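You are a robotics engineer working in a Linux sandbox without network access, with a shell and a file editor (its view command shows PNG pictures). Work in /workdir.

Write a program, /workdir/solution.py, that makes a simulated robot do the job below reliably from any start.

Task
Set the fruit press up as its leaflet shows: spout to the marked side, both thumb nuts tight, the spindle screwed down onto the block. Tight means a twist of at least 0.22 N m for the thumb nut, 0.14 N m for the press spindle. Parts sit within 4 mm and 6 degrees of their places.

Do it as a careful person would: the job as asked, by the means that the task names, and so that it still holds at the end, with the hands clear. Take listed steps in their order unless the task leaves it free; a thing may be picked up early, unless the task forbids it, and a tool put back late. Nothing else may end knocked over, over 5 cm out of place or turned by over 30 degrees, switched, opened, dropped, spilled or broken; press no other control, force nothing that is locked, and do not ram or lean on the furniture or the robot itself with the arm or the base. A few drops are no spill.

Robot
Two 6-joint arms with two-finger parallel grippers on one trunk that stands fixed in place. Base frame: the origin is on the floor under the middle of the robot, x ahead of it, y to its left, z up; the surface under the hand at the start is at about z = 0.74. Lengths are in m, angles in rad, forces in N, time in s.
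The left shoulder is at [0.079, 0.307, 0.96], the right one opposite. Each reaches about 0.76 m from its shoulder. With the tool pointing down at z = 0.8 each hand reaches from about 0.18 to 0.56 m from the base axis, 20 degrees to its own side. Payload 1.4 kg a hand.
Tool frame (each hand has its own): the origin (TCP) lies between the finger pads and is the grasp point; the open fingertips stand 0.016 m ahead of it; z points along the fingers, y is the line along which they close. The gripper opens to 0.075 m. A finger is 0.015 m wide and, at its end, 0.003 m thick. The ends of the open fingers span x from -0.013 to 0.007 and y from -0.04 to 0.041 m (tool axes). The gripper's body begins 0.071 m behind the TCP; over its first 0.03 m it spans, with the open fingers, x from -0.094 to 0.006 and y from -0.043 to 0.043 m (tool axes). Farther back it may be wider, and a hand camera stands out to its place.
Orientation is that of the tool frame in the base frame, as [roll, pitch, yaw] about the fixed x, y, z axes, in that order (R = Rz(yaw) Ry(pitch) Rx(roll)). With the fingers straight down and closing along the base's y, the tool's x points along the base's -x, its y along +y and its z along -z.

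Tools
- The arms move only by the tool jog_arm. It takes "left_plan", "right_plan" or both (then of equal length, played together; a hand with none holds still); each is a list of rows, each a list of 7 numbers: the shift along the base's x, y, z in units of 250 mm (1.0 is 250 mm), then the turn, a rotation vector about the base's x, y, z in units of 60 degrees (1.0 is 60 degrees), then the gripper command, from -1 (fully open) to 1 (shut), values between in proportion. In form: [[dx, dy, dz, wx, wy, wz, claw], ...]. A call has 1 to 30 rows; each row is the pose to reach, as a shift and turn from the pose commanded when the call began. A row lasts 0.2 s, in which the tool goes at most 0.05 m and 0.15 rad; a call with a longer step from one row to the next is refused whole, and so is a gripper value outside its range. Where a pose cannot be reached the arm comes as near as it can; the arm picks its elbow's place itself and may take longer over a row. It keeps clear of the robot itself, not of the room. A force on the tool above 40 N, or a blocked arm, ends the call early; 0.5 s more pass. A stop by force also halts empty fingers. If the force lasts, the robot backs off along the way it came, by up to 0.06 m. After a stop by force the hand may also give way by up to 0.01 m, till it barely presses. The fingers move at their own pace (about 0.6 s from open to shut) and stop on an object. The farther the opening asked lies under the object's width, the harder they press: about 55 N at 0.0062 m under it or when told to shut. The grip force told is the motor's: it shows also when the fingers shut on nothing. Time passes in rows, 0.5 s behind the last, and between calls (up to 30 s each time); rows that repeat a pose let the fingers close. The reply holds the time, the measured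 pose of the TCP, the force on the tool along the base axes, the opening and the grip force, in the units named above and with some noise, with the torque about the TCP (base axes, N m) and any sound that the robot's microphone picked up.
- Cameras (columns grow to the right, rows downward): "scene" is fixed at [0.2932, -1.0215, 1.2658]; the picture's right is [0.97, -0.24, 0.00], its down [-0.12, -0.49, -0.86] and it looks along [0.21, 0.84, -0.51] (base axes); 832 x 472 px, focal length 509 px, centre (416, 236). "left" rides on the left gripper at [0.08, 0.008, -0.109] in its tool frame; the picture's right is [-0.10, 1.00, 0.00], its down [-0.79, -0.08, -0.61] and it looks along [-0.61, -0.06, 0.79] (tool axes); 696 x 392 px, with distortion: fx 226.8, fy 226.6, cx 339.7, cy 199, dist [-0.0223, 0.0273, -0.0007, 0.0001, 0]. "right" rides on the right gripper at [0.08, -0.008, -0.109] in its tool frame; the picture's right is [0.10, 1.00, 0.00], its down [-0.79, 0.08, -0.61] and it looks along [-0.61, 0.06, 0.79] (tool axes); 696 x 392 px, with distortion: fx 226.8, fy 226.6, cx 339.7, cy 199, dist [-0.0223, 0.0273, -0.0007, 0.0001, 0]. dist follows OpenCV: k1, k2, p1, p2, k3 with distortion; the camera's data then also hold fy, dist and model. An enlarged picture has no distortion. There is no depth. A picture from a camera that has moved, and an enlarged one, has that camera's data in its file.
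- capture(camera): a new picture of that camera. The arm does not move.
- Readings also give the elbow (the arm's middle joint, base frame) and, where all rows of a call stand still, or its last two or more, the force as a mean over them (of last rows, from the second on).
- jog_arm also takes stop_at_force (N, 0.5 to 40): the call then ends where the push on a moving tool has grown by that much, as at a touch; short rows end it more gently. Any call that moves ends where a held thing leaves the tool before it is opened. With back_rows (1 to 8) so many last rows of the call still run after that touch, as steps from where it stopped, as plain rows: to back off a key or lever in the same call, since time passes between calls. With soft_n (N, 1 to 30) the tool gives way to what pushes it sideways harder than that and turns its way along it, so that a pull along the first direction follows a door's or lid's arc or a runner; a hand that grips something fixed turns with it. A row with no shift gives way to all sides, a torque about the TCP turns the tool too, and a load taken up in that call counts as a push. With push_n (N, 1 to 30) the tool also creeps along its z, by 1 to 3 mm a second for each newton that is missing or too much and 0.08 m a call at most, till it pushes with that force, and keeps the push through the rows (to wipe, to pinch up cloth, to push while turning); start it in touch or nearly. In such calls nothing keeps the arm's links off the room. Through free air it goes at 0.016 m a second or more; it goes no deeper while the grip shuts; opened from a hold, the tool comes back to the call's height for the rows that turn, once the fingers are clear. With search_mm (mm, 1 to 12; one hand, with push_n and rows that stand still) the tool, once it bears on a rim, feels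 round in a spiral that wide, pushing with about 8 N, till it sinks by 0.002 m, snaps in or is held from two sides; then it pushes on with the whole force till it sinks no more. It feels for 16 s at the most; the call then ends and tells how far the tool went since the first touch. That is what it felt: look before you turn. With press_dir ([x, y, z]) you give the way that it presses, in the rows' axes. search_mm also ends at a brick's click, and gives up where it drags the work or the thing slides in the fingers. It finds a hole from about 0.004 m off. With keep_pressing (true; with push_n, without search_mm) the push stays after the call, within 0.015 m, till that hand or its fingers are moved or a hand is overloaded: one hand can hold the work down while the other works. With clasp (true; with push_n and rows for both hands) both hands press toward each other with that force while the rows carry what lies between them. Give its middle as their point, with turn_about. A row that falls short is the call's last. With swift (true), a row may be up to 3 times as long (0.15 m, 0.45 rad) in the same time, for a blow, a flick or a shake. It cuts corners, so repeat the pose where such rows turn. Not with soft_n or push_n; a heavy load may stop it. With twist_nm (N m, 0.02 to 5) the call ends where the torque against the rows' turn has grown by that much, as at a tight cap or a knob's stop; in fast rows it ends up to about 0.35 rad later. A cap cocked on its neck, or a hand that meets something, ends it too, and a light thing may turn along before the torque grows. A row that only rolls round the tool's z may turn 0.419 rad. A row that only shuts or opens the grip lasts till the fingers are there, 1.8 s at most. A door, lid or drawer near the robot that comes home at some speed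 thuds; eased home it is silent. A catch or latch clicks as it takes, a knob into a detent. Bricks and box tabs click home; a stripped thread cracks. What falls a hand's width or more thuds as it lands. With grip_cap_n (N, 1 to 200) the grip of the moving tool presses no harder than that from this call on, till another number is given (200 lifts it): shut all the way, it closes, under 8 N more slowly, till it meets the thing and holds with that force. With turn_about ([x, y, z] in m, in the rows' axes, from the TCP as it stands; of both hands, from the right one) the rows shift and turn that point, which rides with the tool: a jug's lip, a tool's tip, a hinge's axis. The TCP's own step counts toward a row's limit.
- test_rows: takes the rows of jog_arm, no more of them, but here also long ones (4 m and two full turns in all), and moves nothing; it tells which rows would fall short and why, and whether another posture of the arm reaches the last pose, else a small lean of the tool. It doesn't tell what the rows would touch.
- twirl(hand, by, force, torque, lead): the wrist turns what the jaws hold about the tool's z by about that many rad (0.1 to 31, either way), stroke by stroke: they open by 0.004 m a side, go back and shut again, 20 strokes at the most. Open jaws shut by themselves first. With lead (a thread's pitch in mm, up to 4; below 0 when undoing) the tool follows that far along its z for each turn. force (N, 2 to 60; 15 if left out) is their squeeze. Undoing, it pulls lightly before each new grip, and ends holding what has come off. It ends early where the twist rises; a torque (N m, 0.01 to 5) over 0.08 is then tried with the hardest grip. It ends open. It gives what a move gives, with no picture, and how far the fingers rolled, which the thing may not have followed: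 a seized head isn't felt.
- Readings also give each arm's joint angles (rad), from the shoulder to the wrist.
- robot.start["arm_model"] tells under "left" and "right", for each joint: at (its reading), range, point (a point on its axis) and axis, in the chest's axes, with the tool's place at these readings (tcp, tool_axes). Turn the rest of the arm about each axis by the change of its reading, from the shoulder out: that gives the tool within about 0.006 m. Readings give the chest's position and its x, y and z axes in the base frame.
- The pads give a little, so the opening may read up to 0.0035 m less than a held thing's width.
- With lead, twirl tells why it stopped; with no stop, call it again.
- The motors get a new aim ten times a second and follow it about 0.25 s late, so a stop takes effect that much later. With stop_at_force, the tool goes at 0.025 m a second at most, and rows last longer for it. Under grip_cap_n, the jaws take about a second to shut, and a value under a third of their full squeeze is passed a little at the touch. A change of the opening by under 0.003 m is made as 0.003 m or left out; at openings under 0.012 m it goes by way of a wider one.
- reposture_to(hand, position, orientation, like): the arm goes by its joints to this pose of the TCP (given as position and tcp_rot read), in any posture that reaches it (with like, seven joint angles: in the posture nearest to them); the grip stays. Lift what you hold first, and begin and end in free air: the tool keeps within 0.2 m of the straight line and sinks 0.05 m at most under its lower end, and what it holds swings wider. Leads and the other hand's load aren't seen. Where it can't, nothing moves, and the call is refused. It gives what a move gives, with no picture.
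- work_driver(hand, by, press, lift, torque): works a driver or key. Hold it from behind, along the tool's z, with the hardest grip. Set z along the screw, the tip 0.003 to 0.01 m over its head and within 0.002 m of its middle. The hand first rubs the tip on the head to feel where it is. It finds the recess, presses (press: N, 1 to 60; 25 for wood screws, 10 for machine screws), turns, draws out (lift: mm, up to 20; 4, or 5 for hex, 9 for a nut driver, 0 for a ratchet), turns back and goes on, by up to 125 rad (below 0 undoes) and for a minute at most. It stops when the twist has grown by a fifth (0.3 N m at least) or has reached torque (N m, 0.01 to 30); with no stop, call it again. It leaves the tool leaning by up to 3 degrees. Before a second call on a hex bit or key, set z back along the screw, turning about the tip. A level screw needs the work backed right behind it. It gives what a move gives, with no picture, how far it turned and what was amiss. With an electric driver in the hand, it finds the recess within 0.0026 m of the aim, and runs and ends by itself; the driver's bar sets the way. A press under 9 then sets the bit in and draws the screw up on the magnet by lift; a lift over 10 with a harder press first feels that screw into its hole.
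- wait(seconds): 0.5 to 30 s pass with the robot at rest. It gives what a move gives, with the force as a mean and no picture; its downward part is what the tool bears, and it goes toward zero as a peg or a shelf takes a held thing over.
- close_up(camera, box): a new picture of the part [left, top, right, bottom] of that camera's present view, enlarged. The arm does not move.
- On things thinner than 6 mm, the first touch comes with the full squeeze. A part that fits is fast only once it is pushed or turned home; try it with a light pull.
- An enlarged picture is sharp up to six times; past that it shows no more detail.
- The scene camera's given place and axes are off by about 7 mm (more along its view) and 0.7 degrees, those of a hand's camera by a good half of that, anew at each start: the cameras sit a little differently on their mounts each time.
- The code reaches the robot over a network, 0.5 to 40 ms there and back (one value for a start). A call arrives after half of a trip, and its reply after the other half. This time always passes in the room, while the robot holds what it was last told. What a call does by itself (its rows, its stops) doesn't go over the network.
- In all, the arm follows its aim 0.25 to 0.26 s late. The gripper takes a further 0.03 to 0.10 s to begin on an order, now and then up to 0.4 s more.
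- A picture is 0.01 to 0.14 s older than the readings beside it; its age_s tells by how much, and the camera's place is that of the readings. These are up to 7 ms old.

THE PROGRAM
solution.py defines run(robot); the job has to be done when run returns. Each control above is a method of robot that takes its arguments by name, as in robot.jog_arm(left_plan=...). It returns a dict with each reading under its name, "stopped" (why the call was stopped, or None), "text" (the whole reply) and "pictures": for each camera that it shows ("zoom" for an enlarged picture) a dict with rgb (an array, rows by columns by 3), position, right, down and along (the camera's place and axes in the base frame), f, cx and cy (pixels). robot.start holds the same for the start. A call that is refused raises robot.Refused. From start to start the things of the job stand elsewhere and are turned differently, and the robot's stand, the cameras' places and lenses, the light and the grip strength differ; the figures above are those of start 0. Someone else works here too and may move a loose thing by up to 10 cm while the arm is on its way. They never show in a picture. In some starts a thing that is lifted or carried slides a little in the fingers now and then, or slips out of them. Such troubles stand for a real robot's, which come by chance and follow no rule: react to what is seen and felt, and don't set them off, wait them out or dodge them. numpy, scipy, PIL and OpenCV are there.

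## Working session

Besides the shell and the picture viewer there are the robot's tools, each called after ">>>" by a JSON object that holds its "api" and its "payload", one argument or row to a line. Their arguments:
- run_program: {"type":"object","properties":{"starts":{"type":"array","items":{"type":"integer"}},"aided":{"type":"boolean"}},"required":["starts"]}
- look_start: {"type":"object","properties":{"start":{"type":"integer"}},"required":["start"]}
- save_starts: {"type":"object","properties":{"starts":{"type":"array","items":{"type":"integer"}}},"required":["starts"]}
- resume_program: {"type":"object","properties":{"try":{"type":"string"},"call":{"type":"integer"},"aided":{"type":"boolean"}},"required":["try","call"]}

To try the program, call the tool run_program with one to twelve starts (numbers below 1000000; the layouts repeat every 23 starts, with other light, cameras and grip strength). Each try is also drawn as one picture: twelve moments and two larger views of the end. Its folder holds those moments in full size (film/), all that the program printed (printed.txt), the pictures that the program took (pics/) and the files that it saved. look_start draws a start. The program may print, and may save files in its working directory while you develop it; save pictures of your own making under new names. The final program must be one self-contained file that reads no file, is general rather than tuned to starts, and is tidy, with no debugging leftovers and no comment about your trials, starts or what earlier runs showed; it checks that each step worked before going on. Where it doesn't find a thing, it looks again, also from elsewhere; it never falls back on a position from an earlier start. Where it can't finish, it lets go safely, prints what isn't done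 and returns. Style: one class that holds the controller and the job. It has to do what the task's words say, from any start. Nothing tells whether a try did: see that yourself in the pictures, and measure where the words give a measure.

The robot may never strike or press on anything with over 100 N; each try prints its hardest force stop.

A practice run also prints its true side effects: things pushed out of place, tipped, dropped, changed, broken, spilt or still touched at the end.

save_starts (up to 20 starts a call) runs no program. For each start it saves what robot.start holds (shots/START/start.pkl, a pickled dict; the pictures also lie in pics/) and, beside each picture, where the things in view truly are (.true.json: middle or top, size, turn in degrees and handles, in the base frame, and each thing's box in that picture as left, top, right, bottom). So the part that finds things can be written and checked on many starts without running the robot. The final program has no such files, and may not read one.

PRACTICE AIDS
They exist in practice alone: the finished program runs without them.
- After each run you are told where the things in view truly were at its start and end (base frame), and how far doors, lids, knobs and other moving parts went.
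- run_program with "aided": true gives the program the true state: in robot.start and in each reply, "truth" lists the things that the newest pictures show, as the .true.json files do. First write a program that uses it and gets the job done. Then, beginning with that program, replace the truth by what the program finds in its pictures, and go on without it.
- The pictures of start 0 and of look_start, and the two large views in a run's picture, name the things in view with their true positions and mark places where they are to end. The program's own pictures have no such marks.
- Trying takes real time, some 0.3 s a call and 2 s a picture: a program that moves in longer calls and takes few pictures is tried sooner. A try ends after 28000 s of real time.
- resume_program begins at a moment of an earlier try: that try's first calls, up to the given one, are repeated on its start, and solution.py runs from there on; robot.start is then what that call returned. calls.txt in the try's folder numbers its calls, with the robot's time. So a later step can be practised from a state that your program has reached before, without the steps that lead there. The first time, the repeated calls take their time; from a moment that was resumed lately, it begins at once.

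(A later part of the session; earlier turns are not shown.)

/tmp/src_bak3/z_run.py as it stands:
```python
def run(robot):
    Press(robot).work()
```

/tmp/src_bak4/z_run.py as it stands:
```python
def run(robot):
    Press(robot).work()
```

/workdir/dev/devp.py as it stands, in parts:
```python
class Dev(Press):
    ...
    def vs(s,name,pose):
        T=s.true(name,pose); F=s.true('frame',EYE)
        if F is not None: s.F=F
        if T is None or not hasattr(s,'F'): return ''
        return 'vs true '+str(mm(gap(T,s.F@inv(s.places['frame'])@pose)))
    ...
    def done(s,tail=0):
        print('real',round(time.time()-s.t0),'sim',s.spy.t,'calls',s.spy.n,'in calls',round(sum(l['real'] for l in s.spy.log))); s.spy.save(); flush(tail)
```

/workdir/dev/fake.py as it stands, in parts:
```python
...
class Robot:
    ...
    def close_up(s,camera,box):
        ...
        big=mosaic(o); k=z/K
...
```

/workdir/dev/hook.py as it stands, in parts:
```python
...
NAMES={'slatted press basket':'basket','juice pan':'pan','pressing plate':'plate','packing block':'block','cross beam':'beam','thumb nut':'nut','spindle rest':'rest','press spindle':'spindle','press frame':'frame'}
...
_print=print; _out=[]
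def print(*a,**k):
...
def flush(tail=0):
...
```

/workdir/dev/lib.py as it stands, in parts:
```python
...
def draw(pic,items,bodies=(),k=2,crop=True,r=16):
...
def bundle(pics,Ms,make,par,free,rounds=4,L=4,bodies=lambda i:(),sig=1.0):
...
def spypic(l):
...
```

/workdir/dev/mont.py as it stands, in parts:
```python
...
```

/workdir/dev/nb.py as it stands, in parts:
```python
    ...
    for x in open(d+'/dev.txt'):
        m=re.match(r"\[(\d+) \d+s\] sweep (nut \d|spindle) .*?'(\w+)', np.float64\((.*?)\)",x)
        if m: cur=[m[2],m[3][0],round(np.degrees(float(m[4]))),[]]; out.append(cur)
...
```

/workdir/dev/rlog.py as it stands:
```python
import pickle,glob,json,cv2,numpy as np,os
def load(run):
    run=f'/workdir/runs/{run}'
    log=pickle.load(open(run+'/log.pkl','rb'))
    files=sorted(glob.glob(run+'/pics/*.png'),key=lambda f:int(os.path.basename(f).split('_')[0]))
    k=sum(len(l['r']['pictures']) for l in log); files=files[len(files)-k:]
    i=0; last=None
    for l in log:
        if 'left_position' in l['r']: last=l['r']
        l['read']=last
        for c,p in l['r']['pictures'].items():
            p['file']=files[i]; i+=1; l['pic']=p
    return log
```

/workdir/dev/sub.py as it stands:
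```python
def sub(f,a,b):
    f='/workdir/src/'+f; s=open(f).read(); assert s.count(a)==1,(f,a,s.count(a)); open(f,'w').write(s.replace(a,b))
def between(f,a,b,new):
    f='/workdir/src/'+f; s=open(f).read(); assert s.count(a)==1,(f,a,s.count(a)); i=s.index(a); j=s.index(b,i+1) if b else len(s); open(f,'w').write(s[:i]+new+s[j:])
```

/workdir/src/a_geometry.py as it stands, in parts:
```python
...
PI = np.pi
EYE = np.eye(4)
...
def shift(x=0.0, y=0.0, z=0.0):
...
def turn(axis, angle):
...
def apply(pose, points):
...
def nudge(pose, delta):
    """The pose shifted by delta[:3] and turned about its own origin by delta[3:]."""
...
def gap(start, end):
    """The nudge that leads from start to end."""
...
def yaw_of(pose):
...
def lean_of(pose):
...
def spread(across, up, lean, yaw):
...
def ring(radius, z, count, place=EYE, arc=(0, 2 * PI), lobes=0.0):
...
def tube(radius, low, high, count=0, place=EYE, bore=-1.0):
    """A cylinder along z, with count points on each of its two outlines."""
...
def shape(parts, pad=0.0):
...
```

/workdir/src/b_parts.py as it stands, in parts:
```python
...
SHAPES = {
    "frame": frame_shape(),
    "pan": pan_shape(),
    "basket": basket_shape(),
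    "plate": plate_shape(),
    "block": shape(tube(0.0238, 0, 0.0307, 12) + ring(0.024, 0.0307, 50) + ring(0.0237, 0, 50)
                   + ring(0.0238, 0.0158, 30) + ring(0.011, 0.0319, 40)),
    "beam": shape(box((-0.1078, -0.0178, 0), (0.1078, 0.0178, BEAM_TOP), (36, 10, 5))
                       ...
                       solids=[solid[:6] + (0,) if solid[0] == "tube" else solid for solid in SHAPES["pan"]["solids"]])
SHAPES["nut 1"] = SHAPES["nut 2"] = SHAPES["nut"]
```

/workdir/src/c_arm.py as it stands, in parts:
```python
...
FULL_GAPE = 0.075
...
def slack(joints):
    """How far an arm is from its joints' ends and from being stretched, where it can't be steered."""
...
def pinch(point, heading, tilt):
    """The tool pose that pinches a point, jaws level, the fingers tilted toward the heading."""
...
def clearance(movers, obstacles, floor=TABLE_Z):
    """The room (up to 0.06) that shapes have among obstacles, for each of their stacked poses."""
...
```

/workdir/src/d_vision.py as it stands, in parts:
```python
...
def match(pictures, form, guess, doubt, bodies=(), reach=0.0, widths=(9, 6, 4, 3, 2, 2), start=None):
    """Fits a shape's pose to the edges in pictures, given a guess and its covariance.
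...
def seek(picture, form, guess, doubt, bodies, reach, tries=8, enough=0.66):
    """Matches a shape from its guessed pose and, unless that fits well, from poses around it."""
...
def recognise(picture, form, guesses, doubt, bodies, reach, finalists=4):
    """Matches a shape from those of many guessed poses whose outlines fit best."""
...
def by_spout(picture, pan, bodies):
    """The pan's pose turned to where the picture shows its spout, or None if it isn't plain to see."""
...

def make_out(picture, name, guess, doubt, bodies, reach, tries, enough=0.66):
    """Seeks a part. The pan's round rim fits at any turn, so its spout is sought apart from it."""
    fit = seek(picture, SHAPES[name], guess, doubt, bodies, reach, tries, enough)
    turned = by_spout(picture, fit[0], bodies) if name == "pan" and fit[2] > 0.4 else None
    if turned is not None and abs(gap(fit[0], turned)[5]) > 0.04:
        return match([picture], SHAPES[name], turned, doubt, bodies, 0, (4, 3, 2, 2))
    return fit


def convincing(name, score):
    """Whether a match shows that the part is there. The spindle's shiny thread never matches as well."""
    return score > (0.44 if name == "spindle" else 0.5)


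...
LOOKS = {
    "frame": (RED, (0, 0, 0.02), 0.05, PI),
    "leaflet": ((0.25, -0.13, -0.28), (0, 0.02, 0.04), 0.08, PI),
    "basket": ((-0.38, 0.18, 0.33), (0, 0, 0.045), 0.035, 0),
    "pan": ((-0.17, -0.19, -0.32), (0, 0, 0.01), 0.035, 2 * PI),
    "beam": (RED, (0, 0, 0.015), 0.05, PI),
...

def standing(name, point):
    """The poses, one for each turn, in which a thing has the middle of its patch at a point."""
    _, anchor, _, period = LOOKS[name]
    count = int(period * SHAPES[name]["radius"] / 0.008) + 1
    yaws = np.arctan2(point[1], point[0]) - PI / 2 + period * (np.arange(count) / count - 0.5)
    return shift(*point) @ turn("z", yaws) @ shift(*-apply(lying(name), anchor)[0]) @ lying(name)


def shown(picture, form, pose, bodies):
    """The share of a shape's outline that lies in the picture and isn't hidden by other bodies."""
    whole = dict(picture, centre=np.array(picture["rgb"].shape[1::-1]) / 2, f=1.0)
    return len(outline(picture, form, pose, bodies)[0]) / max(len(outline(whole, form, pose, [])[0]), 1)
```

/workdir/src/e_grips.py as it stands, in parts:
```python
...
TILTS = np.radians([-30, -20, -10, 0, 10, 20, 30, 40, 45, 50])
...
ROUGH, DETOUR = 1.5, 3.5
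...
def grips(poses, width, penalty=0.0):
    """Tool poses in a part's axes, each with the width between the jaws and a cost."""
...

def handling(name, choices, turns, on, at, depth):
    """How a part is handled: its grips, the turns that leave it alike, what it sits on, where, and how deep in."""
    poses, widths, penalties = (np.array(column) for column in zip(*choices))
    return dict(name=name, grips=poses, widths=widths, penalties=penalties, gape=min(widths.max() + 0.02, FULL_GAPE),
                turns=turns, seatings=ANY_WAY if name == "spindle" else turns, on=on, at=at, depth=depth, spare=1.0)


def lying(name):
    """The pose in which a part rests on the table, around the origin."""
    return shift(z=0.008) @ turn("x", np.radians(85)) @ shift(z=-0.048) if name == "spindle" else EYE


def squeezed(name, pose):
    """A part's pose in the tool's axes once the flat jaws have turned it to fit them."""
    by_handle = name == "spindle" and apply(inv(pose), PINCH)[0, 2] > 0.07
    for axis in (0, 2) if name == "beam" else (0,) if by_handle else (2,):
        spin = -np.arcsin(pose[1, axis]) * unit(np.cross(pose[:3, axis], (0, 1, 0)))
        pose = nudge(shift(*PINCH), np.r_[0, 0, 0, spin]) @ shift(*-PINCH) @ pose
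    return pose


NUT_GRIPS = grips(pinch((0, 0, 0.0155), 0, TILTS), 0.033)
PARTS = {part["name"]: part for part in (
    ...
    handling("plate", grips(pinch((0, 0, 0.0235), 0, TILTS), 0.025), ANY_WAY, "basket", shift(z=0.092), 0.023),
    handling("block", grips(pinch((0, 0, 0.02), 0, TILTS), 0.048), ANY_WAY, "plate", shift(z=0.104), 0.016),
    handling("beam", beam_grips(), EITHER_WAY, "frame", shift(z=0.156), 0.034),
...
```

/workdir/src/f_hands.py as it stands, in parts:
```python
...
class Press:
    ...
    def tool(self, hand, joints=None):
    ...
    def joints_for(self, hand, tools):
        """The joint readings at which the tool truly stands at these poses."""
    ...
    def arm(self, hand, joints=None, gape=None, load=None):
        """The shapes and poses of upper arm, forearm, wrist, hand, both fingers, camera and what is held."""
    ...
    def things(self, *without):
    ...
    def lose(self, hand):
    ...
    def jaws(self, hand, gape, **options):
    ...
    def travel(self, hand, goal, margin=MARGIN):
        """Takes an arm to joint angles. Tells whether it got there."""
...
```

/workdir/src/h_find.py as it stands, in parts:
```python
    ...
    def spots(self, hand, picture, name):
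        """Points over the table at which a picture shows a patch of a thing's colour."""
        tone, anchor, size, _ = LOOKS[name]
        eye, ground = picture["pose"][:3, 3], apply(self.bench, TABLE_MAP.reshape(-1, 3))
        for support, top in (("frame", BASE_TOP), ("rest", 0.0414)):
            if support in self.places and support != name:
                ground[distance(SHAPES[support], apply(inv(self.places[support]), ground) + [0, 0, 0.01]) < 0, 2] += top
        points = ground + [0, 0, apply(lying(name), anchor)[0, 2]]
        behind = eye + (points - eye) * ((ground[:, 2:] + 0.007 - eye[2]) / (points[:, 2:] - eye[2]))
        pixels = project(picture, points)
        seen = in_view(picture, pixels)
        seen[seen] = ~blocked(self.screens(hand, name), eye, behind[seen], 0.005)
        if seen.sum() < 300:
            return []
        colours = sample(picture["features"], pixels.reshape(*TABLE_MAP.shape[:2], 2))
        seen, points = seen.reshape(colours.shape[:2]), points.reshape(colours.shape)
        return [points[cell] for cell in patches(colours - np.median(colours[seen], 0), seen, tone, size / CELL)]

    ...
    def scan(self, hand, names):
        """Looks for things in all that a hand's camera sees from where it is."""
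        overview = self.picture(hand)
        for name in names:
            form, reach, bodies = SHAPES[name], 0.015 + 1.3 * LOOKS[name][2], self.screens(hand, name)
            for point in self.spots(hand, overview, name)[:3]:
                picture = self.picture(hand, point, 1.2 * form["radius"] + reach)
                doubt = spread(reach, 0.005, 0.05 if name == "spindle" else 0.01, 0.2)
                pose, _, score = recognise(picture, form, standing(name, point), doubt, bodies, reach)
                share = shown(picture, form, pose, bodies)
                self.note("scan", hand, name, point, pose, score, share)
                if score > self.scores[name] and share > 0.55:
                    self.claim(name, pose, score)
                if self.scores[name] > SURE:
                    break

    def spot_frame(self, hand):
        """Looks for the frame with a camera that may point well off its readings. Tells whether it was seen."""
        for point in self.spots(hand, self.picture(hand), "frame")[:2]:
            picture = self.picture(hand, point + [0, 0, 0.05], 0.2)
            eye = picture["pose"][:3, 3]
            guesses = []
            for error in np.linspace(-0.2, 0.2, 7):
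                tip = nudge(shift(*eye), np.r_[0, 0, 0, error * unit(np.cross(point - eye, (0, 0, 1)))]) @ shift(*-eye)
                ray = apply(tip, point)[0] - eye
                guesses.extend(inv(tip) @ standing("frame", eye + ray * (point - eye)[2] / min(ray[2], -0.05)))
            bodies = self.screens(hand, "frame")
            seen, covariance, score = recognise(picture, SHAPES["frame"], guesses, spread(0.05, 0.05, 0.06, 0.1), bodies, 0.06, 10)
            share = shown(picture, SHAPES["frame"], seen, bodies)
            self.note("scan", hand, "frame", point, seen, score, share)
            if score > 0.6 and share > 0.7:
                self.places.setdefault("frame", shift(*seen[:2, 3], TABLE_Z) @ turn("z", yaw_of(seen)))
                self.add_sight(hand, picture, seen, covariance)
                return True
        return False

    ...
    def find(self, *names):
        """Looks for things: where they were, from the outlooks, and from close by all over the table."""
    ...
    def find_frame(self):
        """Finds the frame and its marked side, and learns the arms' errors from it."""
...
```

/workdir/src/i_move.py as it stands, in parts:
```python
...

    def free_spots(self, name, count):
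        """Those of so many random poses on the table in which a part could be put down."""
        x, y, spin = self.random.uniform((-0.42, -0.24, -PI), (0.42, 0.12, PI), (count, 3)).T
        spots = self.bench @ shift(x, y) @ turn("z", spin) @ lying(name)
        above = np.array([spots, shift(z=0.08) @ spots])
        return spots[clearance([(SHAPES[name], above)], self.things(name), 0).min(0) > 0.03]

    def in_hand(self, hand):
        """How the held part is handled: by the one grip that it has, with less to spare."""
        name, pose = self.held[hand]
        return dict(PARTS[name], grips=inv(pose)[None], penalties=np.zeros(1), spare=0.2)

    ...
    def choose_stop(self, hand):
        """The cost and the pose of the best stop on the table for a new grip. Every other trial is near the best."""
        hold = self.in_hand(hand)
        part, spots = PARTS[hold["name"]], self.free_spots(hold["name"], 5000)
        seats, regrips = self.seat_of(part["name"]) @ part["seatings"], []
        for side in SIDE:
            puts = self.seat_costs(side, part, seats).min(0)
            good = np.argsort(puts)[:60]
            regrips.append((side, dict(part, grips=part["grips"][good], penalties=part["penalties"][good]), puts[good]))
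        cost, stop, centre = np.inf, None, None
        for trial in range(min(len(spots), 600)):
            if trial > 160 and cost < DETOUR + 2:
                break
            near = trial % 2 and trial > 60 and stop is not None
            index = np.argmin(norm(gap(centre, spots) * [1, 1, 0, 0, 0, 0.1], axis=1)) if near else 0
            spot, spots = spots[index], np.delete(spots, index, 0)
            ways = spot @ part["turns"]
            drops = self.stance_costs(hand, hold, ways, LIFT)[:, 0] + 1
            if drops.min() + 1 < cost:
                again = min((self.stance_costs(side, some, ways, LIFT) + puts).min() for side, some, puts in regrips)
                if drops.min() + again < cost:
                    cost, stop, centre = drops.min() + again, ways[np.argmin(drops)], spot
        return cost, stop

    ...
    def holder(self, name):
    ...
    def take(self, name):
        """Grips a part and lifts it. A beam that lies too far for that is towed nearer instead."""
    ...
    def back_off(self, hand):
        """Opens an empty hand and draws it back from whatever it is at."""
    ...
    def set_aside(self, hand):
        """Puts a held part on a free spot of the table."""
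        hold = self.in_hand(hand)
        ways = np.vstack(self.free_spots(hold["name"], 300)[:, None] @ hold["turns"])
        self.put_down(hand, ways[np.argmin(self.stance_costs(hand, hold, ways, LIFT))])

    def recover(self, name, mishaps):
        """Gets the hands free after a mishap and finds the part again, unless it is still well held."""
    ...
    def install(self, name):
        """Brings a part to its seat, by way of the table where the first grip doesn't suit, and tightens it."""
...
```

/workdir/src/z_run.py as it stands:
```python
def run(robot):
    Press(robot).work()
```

```bash
cd /workdir/dev; cat > k6.py <<'E'
from lib import *
L=load('024_start26'); c=[l for l in L if l['n']>359 and l['tag']=='scan' and norm(l['fit'][1][:2,3]-[.657,.247])<.03]
print([l['n'] for l in c]); print([t for t in c[0]['r']['truth'] if 'block' in t['name']])
ims=[cv2.resize(cv2.imread(l['pic']['file']),(464,261)) for l in c[:2]+c[-10::3]]
cv2.imwrite('/tmp/k3.png',np.vstack([np.hstack(ims[:3]),np.hstack(ims[3:6])]))
E
OMP_NUM_THREADS=1 python k6.py; cat ../runs/024_start*/dev.txt | grep " lead " | awk '{print $5,$6}' | sort -k2 -rn | awk '{if(c[$1]++<8) a[$1]=a[$1]" "$2} END{for(k in a) print k,a[k]}'; sed -i 's/02\[23\]/024/' nb.py; OMP_NUM_THREADS=1 python nb.py
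```

```text
[365, 369, 372, 375, 379, 382, 385, 388, 391, 398, 403, 407, 410, 417, 418, 429, 430, 437, 441, 445, 449, 453, 460, 467, 471, 483, 487, 532, 535, 539, 542, 545, 548, 551, 558, 564, 568, 571]
[{'name': 'packing block', 'centre': [0.657, 0.247, 0.764], 'size': [0.048, 0.047, 0.032], 'yaw': 19.0, 'tilt': 90, 'foot_top_z': [0.732, 0.796]}]
True  0.0521 0.0518 0.0413 0.0381 0.037 0.0369 0.0356 0.0352
False  0.0116 0.0108 0.0103 0.0102 0.0101 0.01 0.0099 0.0098
start26
start37 | nut 1 l50 [-1, -2, -1] | nut 2 r50 [-3, -2, -1] | spindle r50 [-2, -1, -1]
start46 | nut 1 r50 [-4, -3, -1] | nut 2 r45 [-3, -3, 0] | spindle r50 [-1, -3, 0]
start47 | nut 1 l50 [-1, -1, -1] | nut 2 r45 [-3, 0, -1] | spindle r50 [-3, -1, 0]
start49 | nut 1 l50 [-1, 0, -2] | nut 2 r50 [-4, -2, -2] | spindle l50 [0, 1, -1]
start50 | nut 1 l50 [-2, -2, 0] | nut 2 r50 [-1, -1, 0] | spindle r50 [-2, -1, 0]
start52 | nut 1 r45 [-2, -2, -2] | nut 2 r40 [-1, -2, 0] | spindle r45 [-1, -1, -1]
start53 | nut 1 l50 [-1, -1, 0] | nut 2 r50 [-2, -1, -1] | spindle r50 [-2, -1, -1]
start54 | nut 1 r50 [-2, 0, 0] | nut 2 r50 [-2, 0, -1] | spindle r45 [-2, -1, 0]
start55 | nut 1 r50 [-3, -2, -1] | nut 2 r50 [-3, -2, 0] | spindle r50 [-2, -2, 0]
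start56 | nut 1 r50 [-4, -3, -2] | nut 2 r45 [-3, -3, -1] | spindle r45 [-2, -3, -1]
start58 | nut 1 r40 [-2, -1, -2] | nut 2 r40 [-1, -1, -1] | spindle r40 [0, -1, -1]
```

View /tmp/k3.png

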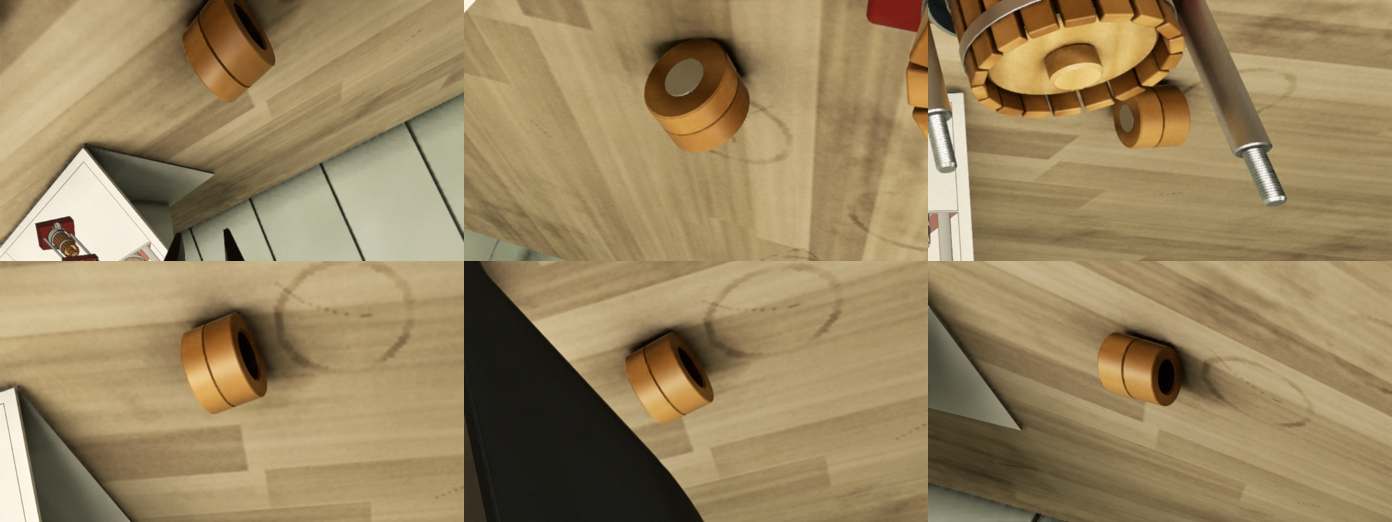

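```bash
cd /workdir/dev; cat > k7.py <<'E'
from lib import *
L=load('024_start26'); c=[l for l in L if l['n']>359 and l['tag']=='scan' and norm(l['fit'][1][:2,3]-[.657,.247])<.02]
def make(p):
    return shape(tube(0.0238, 0, 0.0307, 12) + ring(0.024, 0.0307, 50) + ring(p['foot'], 0, 50) + ring(0.0238, 0.0158, 30) + ring(0.011, 0.0319, 40)+ring(p['bore'],0,40))
par=dict(bore=.0145,foot=.0237); f=make(par); pics=[];Ms=[]
side=shift(z=0.0238) @ turn("x", PI / 2) @ shift(z=-0.016)
for l in c[::2]:
    p=spypic(l); G=shift(.657,.247,.74)@turn('z',np.arange(24)*PI/12)@side
    po,_,s=recognise(p,f,G,spread(.03,.005,.01,.2),[],.04,8); fl=match([p],f,po@shift(z=.0307)@turn('x',PI),spread(.01,.005,.01,.1),[],0,(4,3,2,2))[2]
    print((l['n'],round(s,2),round(fl,2),round(np.degrees(yaw_of(po)))),end=' ')
    if s>.6: pics.append(p); Ms.append(po)
print()
for k in range(2): par=bundle(pics,Ms,make,par,list(par),rounds=3,L=5,sig=1.5)
E
OMP_NUM_THREADS=1 python k7.py | tr -d ' ' | sed 's/np.float64//g' | cut -c1-700
```

```text
(365,(0.65),(0.58),19)(372,(0.66),(0.55),18)(379,(0.68),(0.57),19)(385,(0.69),(0.54),19)(391,(0.67),(0.55),19)(403,(0.64),(0.53),19)(417,(0.61),(0.55),18)(429,(0.65),(0.55),19)(441,(0.56),(0.57),20)(449,(0.63),(0.59),18)(460,(0.66),(0.56),19)(471,(0.7),(0.55),18)(532,(0.68),(0.56),18)(539,(0.67),(0.55),19)(545,(0.68),(0.55),19)(551,(0.67),(0.54),19)(564,(0.64),(0.52),19)
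{'bore':13.73,'foot':23.35}[0.670.690.70.690.680.670.640.660.670.660.710.710.690.70.680.67]
{'bore':13.16,'foot':23.53}[0.660.710.70.690.670.680.680.680.650.670.710.720.690.690.660.68]
```

```bash
cd /workdir/dev; cat >> k7.py <<'E'
for k in range(2): par=bundle(pics,Ms,make,par,list(par),rounds=3,L=4,sig=1.2)
ims=[cv2.resize(draw(pics[i],[(make(par),Ms[i])],k=3,r=20),(350,350)) for i in (0,3,8,12)]
cv2.imwrite('/tmp/k3.png',np.hstack(ims))
E
OMP_NUM_THREADS=1 python k7.py | tail -1 | cut -c1-150
```

```text
{'bore': 12.91, 'foot': 23.59} [0.64 0.73 0.69 0.68 0.68 0.68 0.64 0.69 0.65 0.66 0.71 0.74 0.7  0.68 0.66 0.67]
```

View /tmp/k3.png

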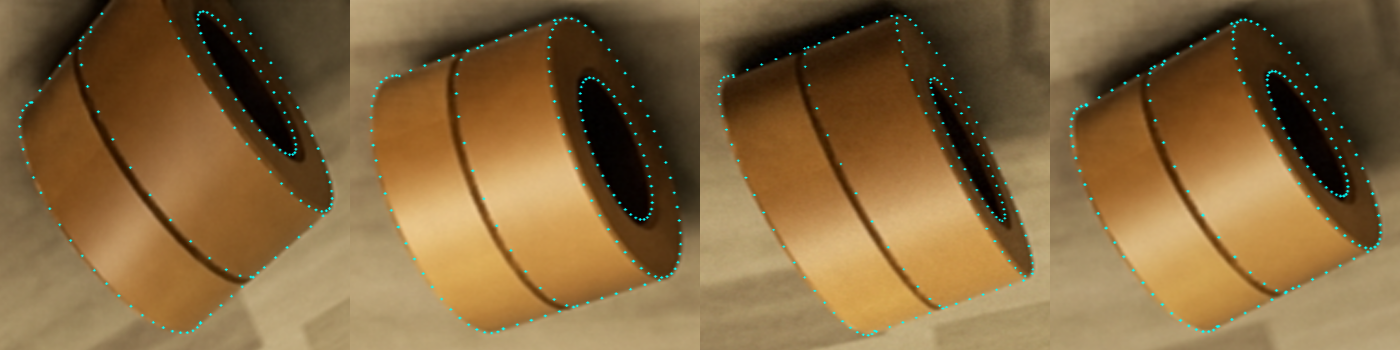

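```bash
cd /workdir/dev; python - <<'E'
from sub import *
sub('b_parts.py','''                   + ring(0.0238, 0.0158, 30) + ring(0.011, 0.0319, 40)),''','''                   + ring(0.0238, 0.0158, 30) + ring(0.011, 0.0319, 40) + ring(0.0135, 0, 40)),''')
sub('b_parts.py','''SHAPES["nut 1"] = SHAPES["nut 2"] = SHAPES["nut"]
''','''SHAPES["nut 1"] = SHAPES["nut 2"] = SHAPES["nut"]


def tumbled(radius, height):
    """The poses of a round part upright, on its side and on its head."""
    return np.array([EYE, shift(z=radius) @ turn("x", PI / 2) @ shift(z=-height / 2), shift(z=height) @ turn("x", PI)])


# The poses in which things rest on the table around the origin, the usual one first.
RESTING = {name: EYE[None] for name in SHAPES}
RESTING["spindle"] = shift(z=0.008) @ turn("x", np.radians([85])) @ shift(z=-0.048)
RESTING["block"] = tumbled(0.0238, 0.0314)
RESTING["nut 1"] = RESTING["nut 2"] = tumbled(0.0165, 0.0218)
''')
between('e_grips.py','def lying(name):','def squeezed(','')
sub('e_grips.py','''def handling(''','''def righting_grips(z, width):
    """Steep grips that take a tumbled round part a quarter turn toward upright."""
    slants = np.radians([40, 45, 50])
    return (grips(pinch((0, 0, z), 0, np.r_[-slants, slants]), width, ROUGH)
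            + grips(pinch((0, 0, z), 0, np.r_[PI - slants, PI + slants]), width, 3 * DETOUR))


def handling(''')
sub('e_grips.py','''NUT_GRIPS = grips(pinch((0, 0, 0.0155), 0, TILTS), 0.033)''','''BLOCK_GRIPS = grips(pinch((0, 0, 0.02), 0, TILTS), 0.048) + righting_grips(0.016, 0.048)
NUT_GRIPS = grips(pinch((0, 0, 0.0155), 0, TILTS), 0.033) + righting_grips(0.0145, 0.033)''')
sub('e_grips.py','''handling("block", grips(pinch((0, 0, 0.02), 0, TILTS), 0.048),''','''handling("block", BLOCK_GRIPS,''')
between('d_vision.py','def standing(','def shown(','''def standing(name, point, rest):
    """The poses, one for each turn, in which a thing rests with the middle of its patch at a point."""
    _, anchor, _, period = LOOKS[name]
    period = period if abs(rest[2, 2]) > 0.5 else 2 * PI
    count = int(period * SHAPES[name]["radius"] / 0.008) + 1
    yaws = np.arctan2(point[1], point[0]) - PI / 2 + period * (np.arange(count) / count - 0.5)
    return shift(*point) @ turn("z", yaws) @ shift(*-apply(rest, anchor)[0]) @ rest


''')
between('d_vision.py','def make_out(','def convincing(','''def make_out(picture, name, guess, doubt, bodies, reach, tries, enough=0.66):
    """Seeks a part. The pan fits fairly well at any turn and the block at either end, so those are tried apart."""
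    fit = seek(picture, SHAPES[name], guess, doubt, bodies, reach, tries, enough)
    turned = by_spout(picture, fit[0], bodies) if name == "pan" and fit[2] > 0.4 else None
    if turned is not None and abs(gap(fit[0], turned)[5]) > 0.04:
        return match([picture], SHAPES[name], turned, doubt, bodies, 0, (4, 3, 2, 2))
    if name == "block":
        flipped = match([picture], SHAPES[name], fit[0] @ RESTING[name][2], doubt, bodies, 0, (4, 3, 2, 2))
        return flipped if flipped[2] > fit[2] + 0.06 else fit
    return fit


''')
sub('h_find.py','apply(lying(name), anchor)[0, 2]','apply(RESTING[name][0], anchor)[0, 2]')
sub('h_find.py','''                pose, _, score = recognise(picture, form, standing(name, point), doubt, bodies, reach)
''','''                fits = [recognise(picture, form, standing(name, point, rest), doubt, bodies, reach)
                        for rest in RESTING[name][:None if name in self.lost else 1]]
                pose, _, score = max(fits, key=lambda fit: fit[2])
''')
sub('h_find.py','''standing("frame", eye + ray * (point - eye)[2] / min(ray[2], -0.05)))''','''standing("frame", eye + ray * (point - eye)[2] / min(ray[2], -0.05), EYE))''')
between('i_move.py','    def free_spots(','    def in_hand(','''    def free_spots(self, hold, count):
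        """Those of so many random poses on the table in which a held part could be put down."""
        name = hold["name"]
        rest = RESTING[name][-2 if len(RESTING[name]) > 1 and hold["grips"][0, 2, 2] > 0 else 0]
        x, y, spin = self.random.uniform((-0.42, -0.24, -PI), (0.42, 0.12, PI), (count, 3)).T
        spots = self.bench @ shift(x, y) @ turn("z", spin) @ rest
        above = np.array([spots, shift(z=0.08) @ spots])
        return spots[clearance([(SHAPES[name], above)], self.things(name), 0).min(0) > 0.03]

''')
sub('i_move.py','''        rest = RESTING[name][-2 if len(RESTING[name]) > 1 and hold["grips"][0, 2, 2] > 0 else 0]
''','''        from_below = hold["grips"][0, 2, 2] > 0
        rest = RESTING[name][:2][-1 if from_below else 0]
''')
sub('i_move.py','self.free_spots(hold["name"], 5000)','self.free_spots(hold, 5000)')
sub('i_move.py','self.free_spots(hold["name"], 300)','self.free_spots(hold, 300)')
E
grep -n "lying" ../src/*.py
cat > e14.py <<'E'
def run(robot):
    p=Dev(robot); rng=np.random.default_rng(int(abs(robot.start['left_position'][1])*1e4))
    class Done(Exception): pass
    def ins(hand,seat): print('WOULD INSERT',p.held[hand][0],p.vs(p.held[hand][0],p.tool(hand)@p.held[hand][1]),'lean',round(lean_of(p.tool(hand)@p.held[hand][1]),2)); p.set_aside(hand); raise Done()
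    def tr(tag,n):
        p.robot.close_up(camera='scene',box=[0,0,832,472]); print('TRUE',tag,[(t['centre'],t['yaw'],t['tilt']) for t in p.spy.truth if NAMES.get(t['name'])==n.split()[0]])
    try:
        p.find_frame(); p.find(*list(LOOKS)[1:]); p.fence=(.5,-1); p.insert=ins
        for n in ('block','nut 1','block','nut 2'):
            try:
                for k in range(3):
                    try: p.take(n); break
                    except InterruptedError as e: print('x',e); p.recover(n,1); p.find(n)
                h=p.holder(n); hold=p.in_hand(h); S=p.free_spots(hold,600); T=shift(z=rng.uniform(.05,.12))@S@hold['grips'][0]
                T=nudge(T,np.c_[np.zeros((len(T),3)),T[:,:3,1]*rng.choice([-1,1],len(T))[:,None]*1.15]); q=p.joints_for(h,T)
                ok=(slack(q)>.2)&(clearance(p.arm(h,q),p.things())>.045)&(T[:,2,2]<-.3)&(T[:,0,3]>.36)
                p.travel(h,q[ok][0]); p.jaws(h,FULL_GAPE); p.lose(h); p.back_off(h); tr('dropped '+n,n)
                p.install(n)
            except Done: tr('after '+n,n)
            except RuntimeError as e: print('Giving up',e); tr('after '+n,n)
            flush()
    except Exception: print(traceback.format_exc())
    finally:
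        for l in _out:
            if l.startswith(('Trying','Giving','Traceback','TRUE','WOULD')): _print(l[:150] if l[:5]!='Trace' else l[-300:])
        p.done(1)
E
cd ..; dev/build.sh devp e14
```

```text
1972 lines
```

>>> {"api": "run_program", "payload": {
  "starts": [26,30,31,32],
  "aided": true
}}

```text
start 26: the program ran to its end; ended at 271 s after 164 calls; force stops 0; side effects: none; picture: runs/025_start26/film.png
truly, at the start (base frame, m): juice pan middle [0.295, 0.297, 0.751], turned 125.0 degrees; slatted press basket middle [0.572, -0.16, 0.782], turned -126.0 degrees; pressing plate middle [0.453, 0.484, 0.754], turned -131.0 degrees; packing block middle [0.704, 0.29, 0.756], turned 38.0 degrees; cross beam middle [0.603, -0.337, 0.751], turned 173.0 degrees; thumb nut middle [0.346, -0.253, 0.793], turned -75.0 degrees; thumb nut middle [0.359, -0.302, 0.793], turned -75.0 degrees; press spindle middle [0.252, -0.03, 0.748], turned -115.0 degrees; spindle rest middle [0.36, -0.306, 0.761], turned -75.0 degrees; press frame middle [0.495, 0.05, 0.833], turned -90.0 degrees
truly, at the end (base frame, m): juice pan middle [0.295, 0.297, 0.751], turned 125.0 degrees; slatted press basket middle [0.572, -0.16, 0.782], turned -126.0 degrees; pressing plate middle [0.453, 0.484, 0.754], turned -131.0 degrees; packing block middle [0.297, 0.475, 0.756], turned 94.0 degrees; cross beam middle [0.603, -0.337, 0.751], turned 173.0 degrees; thumb nut middle [0.346, -0.253, 0.793], turned -75.0 degrees; thumb nut middle [0.359, -0.302, 0.793], turned -75.0 degrees; press spindle middle [0.252, -0.03, 0.748], turned -115.0 degrees; spindle rest middle [0.36, -0.306, 0.761], turned -75.0 degrees
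TRUE dropped block [([0.296, 0.475, 0.756], 95.0, 180)]
Giving up there is no place for the block
TRUE after block [([0.296, 0.475, 0.791], 94.0, 180)]
py", line 1960, in run
    h=p.holder(n); hold=p.in_hand(h); S=p.free_spots(hold,600); T=shift(z=rng.uniform(.05,.12))@S@hold['grips'][0]
                        ~~~~~~~~~^^^
  File "solution.py", line 1399, in in_hand
    name, pose = self.held[hand]
                 ~~~~~~~~~^^^^^^
KeyError: None

real 309 sim 270.7 calls 164 in calls 253

start 30: the program ran to its end; ended at 344 s after 243 calls; force stops 0; side effects: press block is still touched; press nut1 is still touched; picture: runs/025_start30/film.png
truly, at the start (base frame, m): juice pan middle [0.347, 0.274, 0.751], turned -144.0 degrees; slatted press basket middle [0.636, -0.26, 0.782], turned -4.0 degrees; pressing plate middle [0.654, 0.144, 0.754], turned 164.0 degrees; packing block middle [0.548, 0.255, 0.756], turned -6.0 degrees; cross beam middle [0.314, -0.312, 0.751], turned 67.0 degrees; thumb nut middle [0.436, -0.406, 0.793], turned -99.0 degrees; thumb nut middle [0.428, -0.455, 0.793], turned -99.0 degrees; press spindle middle [0.495, -0.304, 0.748], turned -4.0 degrees; press frame middle [0.495, -0.05, 0.833], turned -90.0 degrees; spindle rest middle [0.427, -0.46, 0.761], turned -99.0 degrees
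truly, at the end (base frame, m): juice pan middle [0.347, 0.274, 0.751], turned -144.0 degrees; slatted press basket middle [0.636, -0.26, 0.782], turned -4.0 degrees; pressing plate middle [0.654, 0.144, 0.754], turned 164.0 degrees; packing block middle [0.212, 0.322, 1.013], turned 91.0 degrees; cross beam middle [0.314, -0.312, 0.751], turned 67.0 degrees; thumb nut middle [0.521, -0.371, 0.756], turned 136.0 degrees; thumb nut middle [0.429, -0.454, 0.828], turned -97.0 degrees; press spindle middle [0.496, -0.303, 0.749], turned -5.0 degrees; spindle rest middle [0.427, -0.46, 0.761], turned -99.0 degrees; press frame middle [0.495, -0.05, 0.833], turned -90.0 degrees
TRUE dropped block [([0.484, 0.464, 0.763], 34.0, 90)]
WOULD INSERT block vs true [-0.9, 16.4, 18.7, 89.9, 14.8, -0.5] lean 1.59
TRUE after block [([0.606, 0.332, 0.756], 36.0, 0)]
TRUE dropped nut 1 [([0.521, -0.371, 0.756], 136.0, 90), ([0.428, -0.455, 0.793], -99.0, 0)]
Giving up no hand can reach the nut 1
TRUE after nut 1 [([0.521, -0.371, 0.756], 136.0, 90), ([0.428, -0.455, 0.793], -99.0, 0)]
TRUE dropped block [([0.48, 0.286, 0.756], 109.0, 180)]
Giving up there is no place for the block
TRUE after block [([0.479, 0.288, 0.79], 109.0, 180)]
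Traceback (most recent call last):
  File "solution.py", line 1963, in run
    p.travel(h,q[ok][0]); p.jaws(h,FULL_GAPE); p.lose(h); p.back_off(h); tr('dropped '+n,n)
               ~~~~~^^^
IndexError: index 0 is out of bounds for axis 0 with size 0

real 448 sim 343.5 calls 243 in calls 388

start 31: the program ran to its end; ended at 488 s after 393 calls; force stops 0; side effects: press block is still touched; picture: runs/025_start31/film.png
truly, at the start (base frame, m): juice pan middle [0.475, 0.018, 0.751], turned -35.0 degrees; slatted press basket middle [0.297, -0.26, 0.782], turned 83.0 degrees; pressing plate middle [0.477, 0.22, 0.754], turned -2.0 degrees; packing block middle [0.624, -0.11, 0.756], turned 50.0 degrees; cross beam middle [0.552, -0.547, 0.751], turned 93.0 degrees; thumb nut middle [0.455, -0.615, 0.793], turned -88.0 degrees; thumb nut middle [0.457, -0.665, 0.793], turned -88.0 degrees; press spindle middle [0.43, -0.423, 0.748], turned -124.0 degrees; press frame middle [0.495, -0.25, 0.833], turned -90.0 degrees
truly, at the end (base frame, m): juice pan middle [0.475, 0.018, 0.751], turned -35.0 degrees; slatted press basket middle [0.297, -0.26, 0.782], turned 83.0 degrees; pressing plate middle [0.477, 0.22, 0.754], turned -2.0 degrees; packing block middle [0.213, 0.326, 1.009], turned -174.0 degrees; cross beam middle [0.552, -0.547, 0.751], turned 93.0 degrees; thumb nut middle [0.295, 0.098, 0.751], turned 96.0 degrees; thumb nut middle [0.371, -0.642, 0.751], turned 3.0 degrees; press spindle middle [0.43, -0.423, 0.748], turned -124.0 degrees; spindle rest middle [0.457, -0.67, 0.761], turned -88.0 degrees; clay seedling pot middle [0.05, 0.605, 0.964], turned 0.0 degrees; press frame middle [0.495, -0.25, 0.833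], turned -90.0 degrees
TRUE dropped block [([0.224, 0.121, 0.756], 160.0, 0)]
WOULD INSERT block vs true [0.8, 0.9, 2.2, 0.9, 0.1, 138.7] lean 0.01
TRUE after block [([0.279, -0.505, 0.756], 49.0, 0)]
TRUE dropped nut 1 [([0.437, -0.514, 0.751], -47.0, 0), ([0.457, -0.665, 0.793], -88.0, 0)]
WOULD INSERT nut 1 vs true [0.8, -0.2, 0.1, -0.0, 0.7, -90.1] lean 0.01
TRUE after nut 1 [([0.315, 0.079, 0.751], 97.0, 0), ([0.457, -0.665, 0.793], -88.0, 0)]
TRUE dropped block [([0.327, 0.069, 0.764], 129.0, 90)]
Giving up there is no place for the block
TRUE after block [([0.328, 0.069, 0.796], 141.0, 91)]
TRUE dropped nut 2 [([0.295, 0.098, 0.751], 96.0, 0), ([0.421, -0.542, 0.751], 0.0, 0)]
WOULD INSERT nut 2 vs true [0.5, -0.9, -0.9, -0.1, 0.1, -135.5] lean 0.0
TRUE after nut 2 [([0.295, 0.098, 0.751], 96.0, 0), ([0.371, -0.642, 0.751], 3.0, 0)]
real 669 sim 487.8 calls 393 in calls 587

start 32: the program ran to its end; ended at 3862 s after 3399 calls; force stops 0; side effects: press block is still touched; picture: runs/025_start32/film.png
truly, at the start (base frame, m): juice pan middle [0.295, 0.127, 0.751], turned -79.0 degrees; slatted press basket middle [0.25, -0.23, 0.782], turned -106.0 degrees; pressing plate middle [0.53, 0.309, 0.754], turned 117.0 degrees; packing block middle [0.447, 0.06, 0.756], turned 72.0 degrees; cross beam middle [0.564, -0.457, 0.751], turned -55.0 degrees; thumb nut middle [0.374, -0.361, 0.793], turned -60.0 degrees; thumb nut middle [0.399, -0.404, 0.793], turned -60.0 degrees; press spindle middle [0.543, -0.681, 0.748], turned 115.0 degrees; spindle rest middle [0.402, -0.409, 0.761], turned -60.0 degrees; press frame middle [0.495, -0.15, 0.833], turned -90.0 degrees
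truly, at the end (base frame, m): juice pan middle [0.295, 0.127, 0.751], turned -79.0 degrees; slatted press basket middle [0.25, -0.23, 0.782], turned -106.0 degrees; pressing plate middle [0.53, 0.309, 0.754], turned 117.0 degrees; packing block middle [0.208, 0.321, 1.001], turned 68.0 degrees; cross beam middle [0.564, -0.457, 0.751], turned -55.0 degrees; thumb nut middle [0.487, -0.672, 0.754], turned 99.0 degrees; thumb nut middle [0.399, -0.404, 0.793], turned -60.0 degrees; press spindle middle [0.544, -0.685, 0.749], turned 119.0 degrees
TRUE dropped block [([0.451, 0.28, 0.756], 113.0, 180)]
Giving up there is no place for the block
TRUE after block [([0.45, 0.28, 0.79], 113.0, 180)]
TRUE dropped nut 1 [([0.487, -0.672, 0.754], 99.0, 53), ([0.399, -0.404, 0.793], -60.0, 0)]
Trying again: something holds the left hand up
Trying again: something holds the left hand up
Trying again: something holds the left hand up
Trying again: something holds the left hand up
Trying again: something holds the left hand up
Trying again: something holds the left hand up
Trying again: something holds the left hand up
Trying again: something holds the left hand up
Trying again: something holds the left hand up
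Trying again: something holds the left hand up
Trying again: something holds the left hand up
Trying again: something holds the left hand up
Trying again: something holds the left hand up
Trying again: something holds the left hand up
Trying again: something holds the left hand up
Trying again: something holds the left hand up
Trying again: something holds the left hand up
Trying again: something holds the left hand up
Trying again: something holds the left hand up
Trying again: something holds the left hand up
Trying again: something holds the left hand up
Trying again: something holds the left hand up
Trying again: something holds the left hand up
Trying again: something holds the left hand up
Trying again: something holds the left hand up
Trying again: something holds the left hand up
Trying again: something holds the left hand up
Trying again: something holds the left hand up
Trying again: something holds the left hand up
Trying again: something holds the left hand up
Trying again: something holds the left hand up
Trying again: something holds the left hand up
Trying again: something holds the left hand up
Trying again: something holds the left hand up
Giving up no hand can reach the nut 1
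TRUE after nut 1 [([0.487, -0.672, 0.754], 99.0, 53), ([0.399, -0.404, 0.793], -60.0, 0)]
t, choice = PARTS[name], self.choose_grip(name)
                                ~~~~~~~~~~~~~~~~^^^^^^
  File "solution.py", line 1405, in choose_grip
    starts, seats = self.places[name] @ part["turns"], self.seat_of(name) @ part["seatings"]
                    ~~~~~~~~~~~^^^^^^
KeyError: 'block'

real 6084 sim 3860.7 calls 3399 in calls 5604
```

```bash
cd /workdir; ls; ls src dev; wc -l src/*; cat dev/build.sh
```

```text
dev
pics
runs
shots
solution.py
src
start0
dev:
am.py
am2.py
am3.py
am4.py
build.sh
c1.py
c2.py
c3.py
c4.py
c5.py
c6.py
c7.py
cl.py
devp.py
e1.py
e10.py
e11.py
e12.py
e13.py
e14.py
e2.py
e3.py
e4.py
e5.py
e6.py
e7.py
e8.py
e9.py
el.py
el2.py
fake.py
fr.py
gb.py
gb0.pkl
gb1.pkl
gb2.py
gs.py
gs2.py
gs2b.py
gs3.py
gs4.py
hook.py
k1.py
k2.py
k3.py
k4.py
k5.py
k6.py
k7.py
kin.py
lib.py
mont.py
moved.py
ms.py
nb.py
nb2.py
nb3.py
nb4.py
nb5.py
nt.py
nt2.py
par.sh
r1.py
r2.py
rlog.py
s1.py
s2.py
s3.py
s4.py
s5.py
shapes0.py
shapes1.py
sl.py
sub.py
t1.py
t10.py
t11.py
t12.py
t13.py
t14.py
t15.py
t2.py
t3.py
t4.py
t5.py
t6.py
t7.py
t8.py
t9.py
tfind.py
tr.py
truth.json
vis.py
xlib.py

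src:
a_geometry.py
b_parts.py
c_arm.py
d_vision.py
e_grips.py
f_hands.py
g_sight.py
h_find.py
i_move.py
k_screw.py
m_job.py
z_run.py
  217 src/a_geometry.py
   94 src/b_parts.py
  148 src/c_arm.py
  222 src/d_vision.py
  102 src/e_grips.py
  217 src/f_hands.py
  167 src/g_sight.py
  169 src/h_find.py
  369 src/i_move.py
  108 src/k_screw.py
   36 src/m_job.py
    2 src/z_run.py
 1851 total
#!/bin/bash
# build.sh [experiment]
cd /workdir; python - "$@" <<'P'
import glob,sys,os
out=''
for f in sorted(glob.glob('src/*.py')):
    s=open(f).read().rstrip('\n')+'\n'
    if len(sys.argv)>1 and f.endswith('z_run.py'): continue
    out+=('' if not out else '\n' if s.startswith('    ') else '\n\n')+s
if len(sys.argv)==1:
    import re
    out=re.sub(r'\n    def note\(self, \*items\):\n        pass\n','',out); out=re.sub(r'(?m)^ +self\.note\(.*\n','',out)
if len(sys.argv)>1:
    out+=open('dev/hook.py').read()
    out+='SNAP=%r\n'%(open(os.environ['SNAP'],'rb').read() if os.environ.get('SNAP') else None)
    for a in sys.argv[1:]: out+=open(f'dev/{a}.py').read()
open('solution.py','w').write(out); compile(out,'s','exec'); print(out.count('\n'),'lines')
P
```

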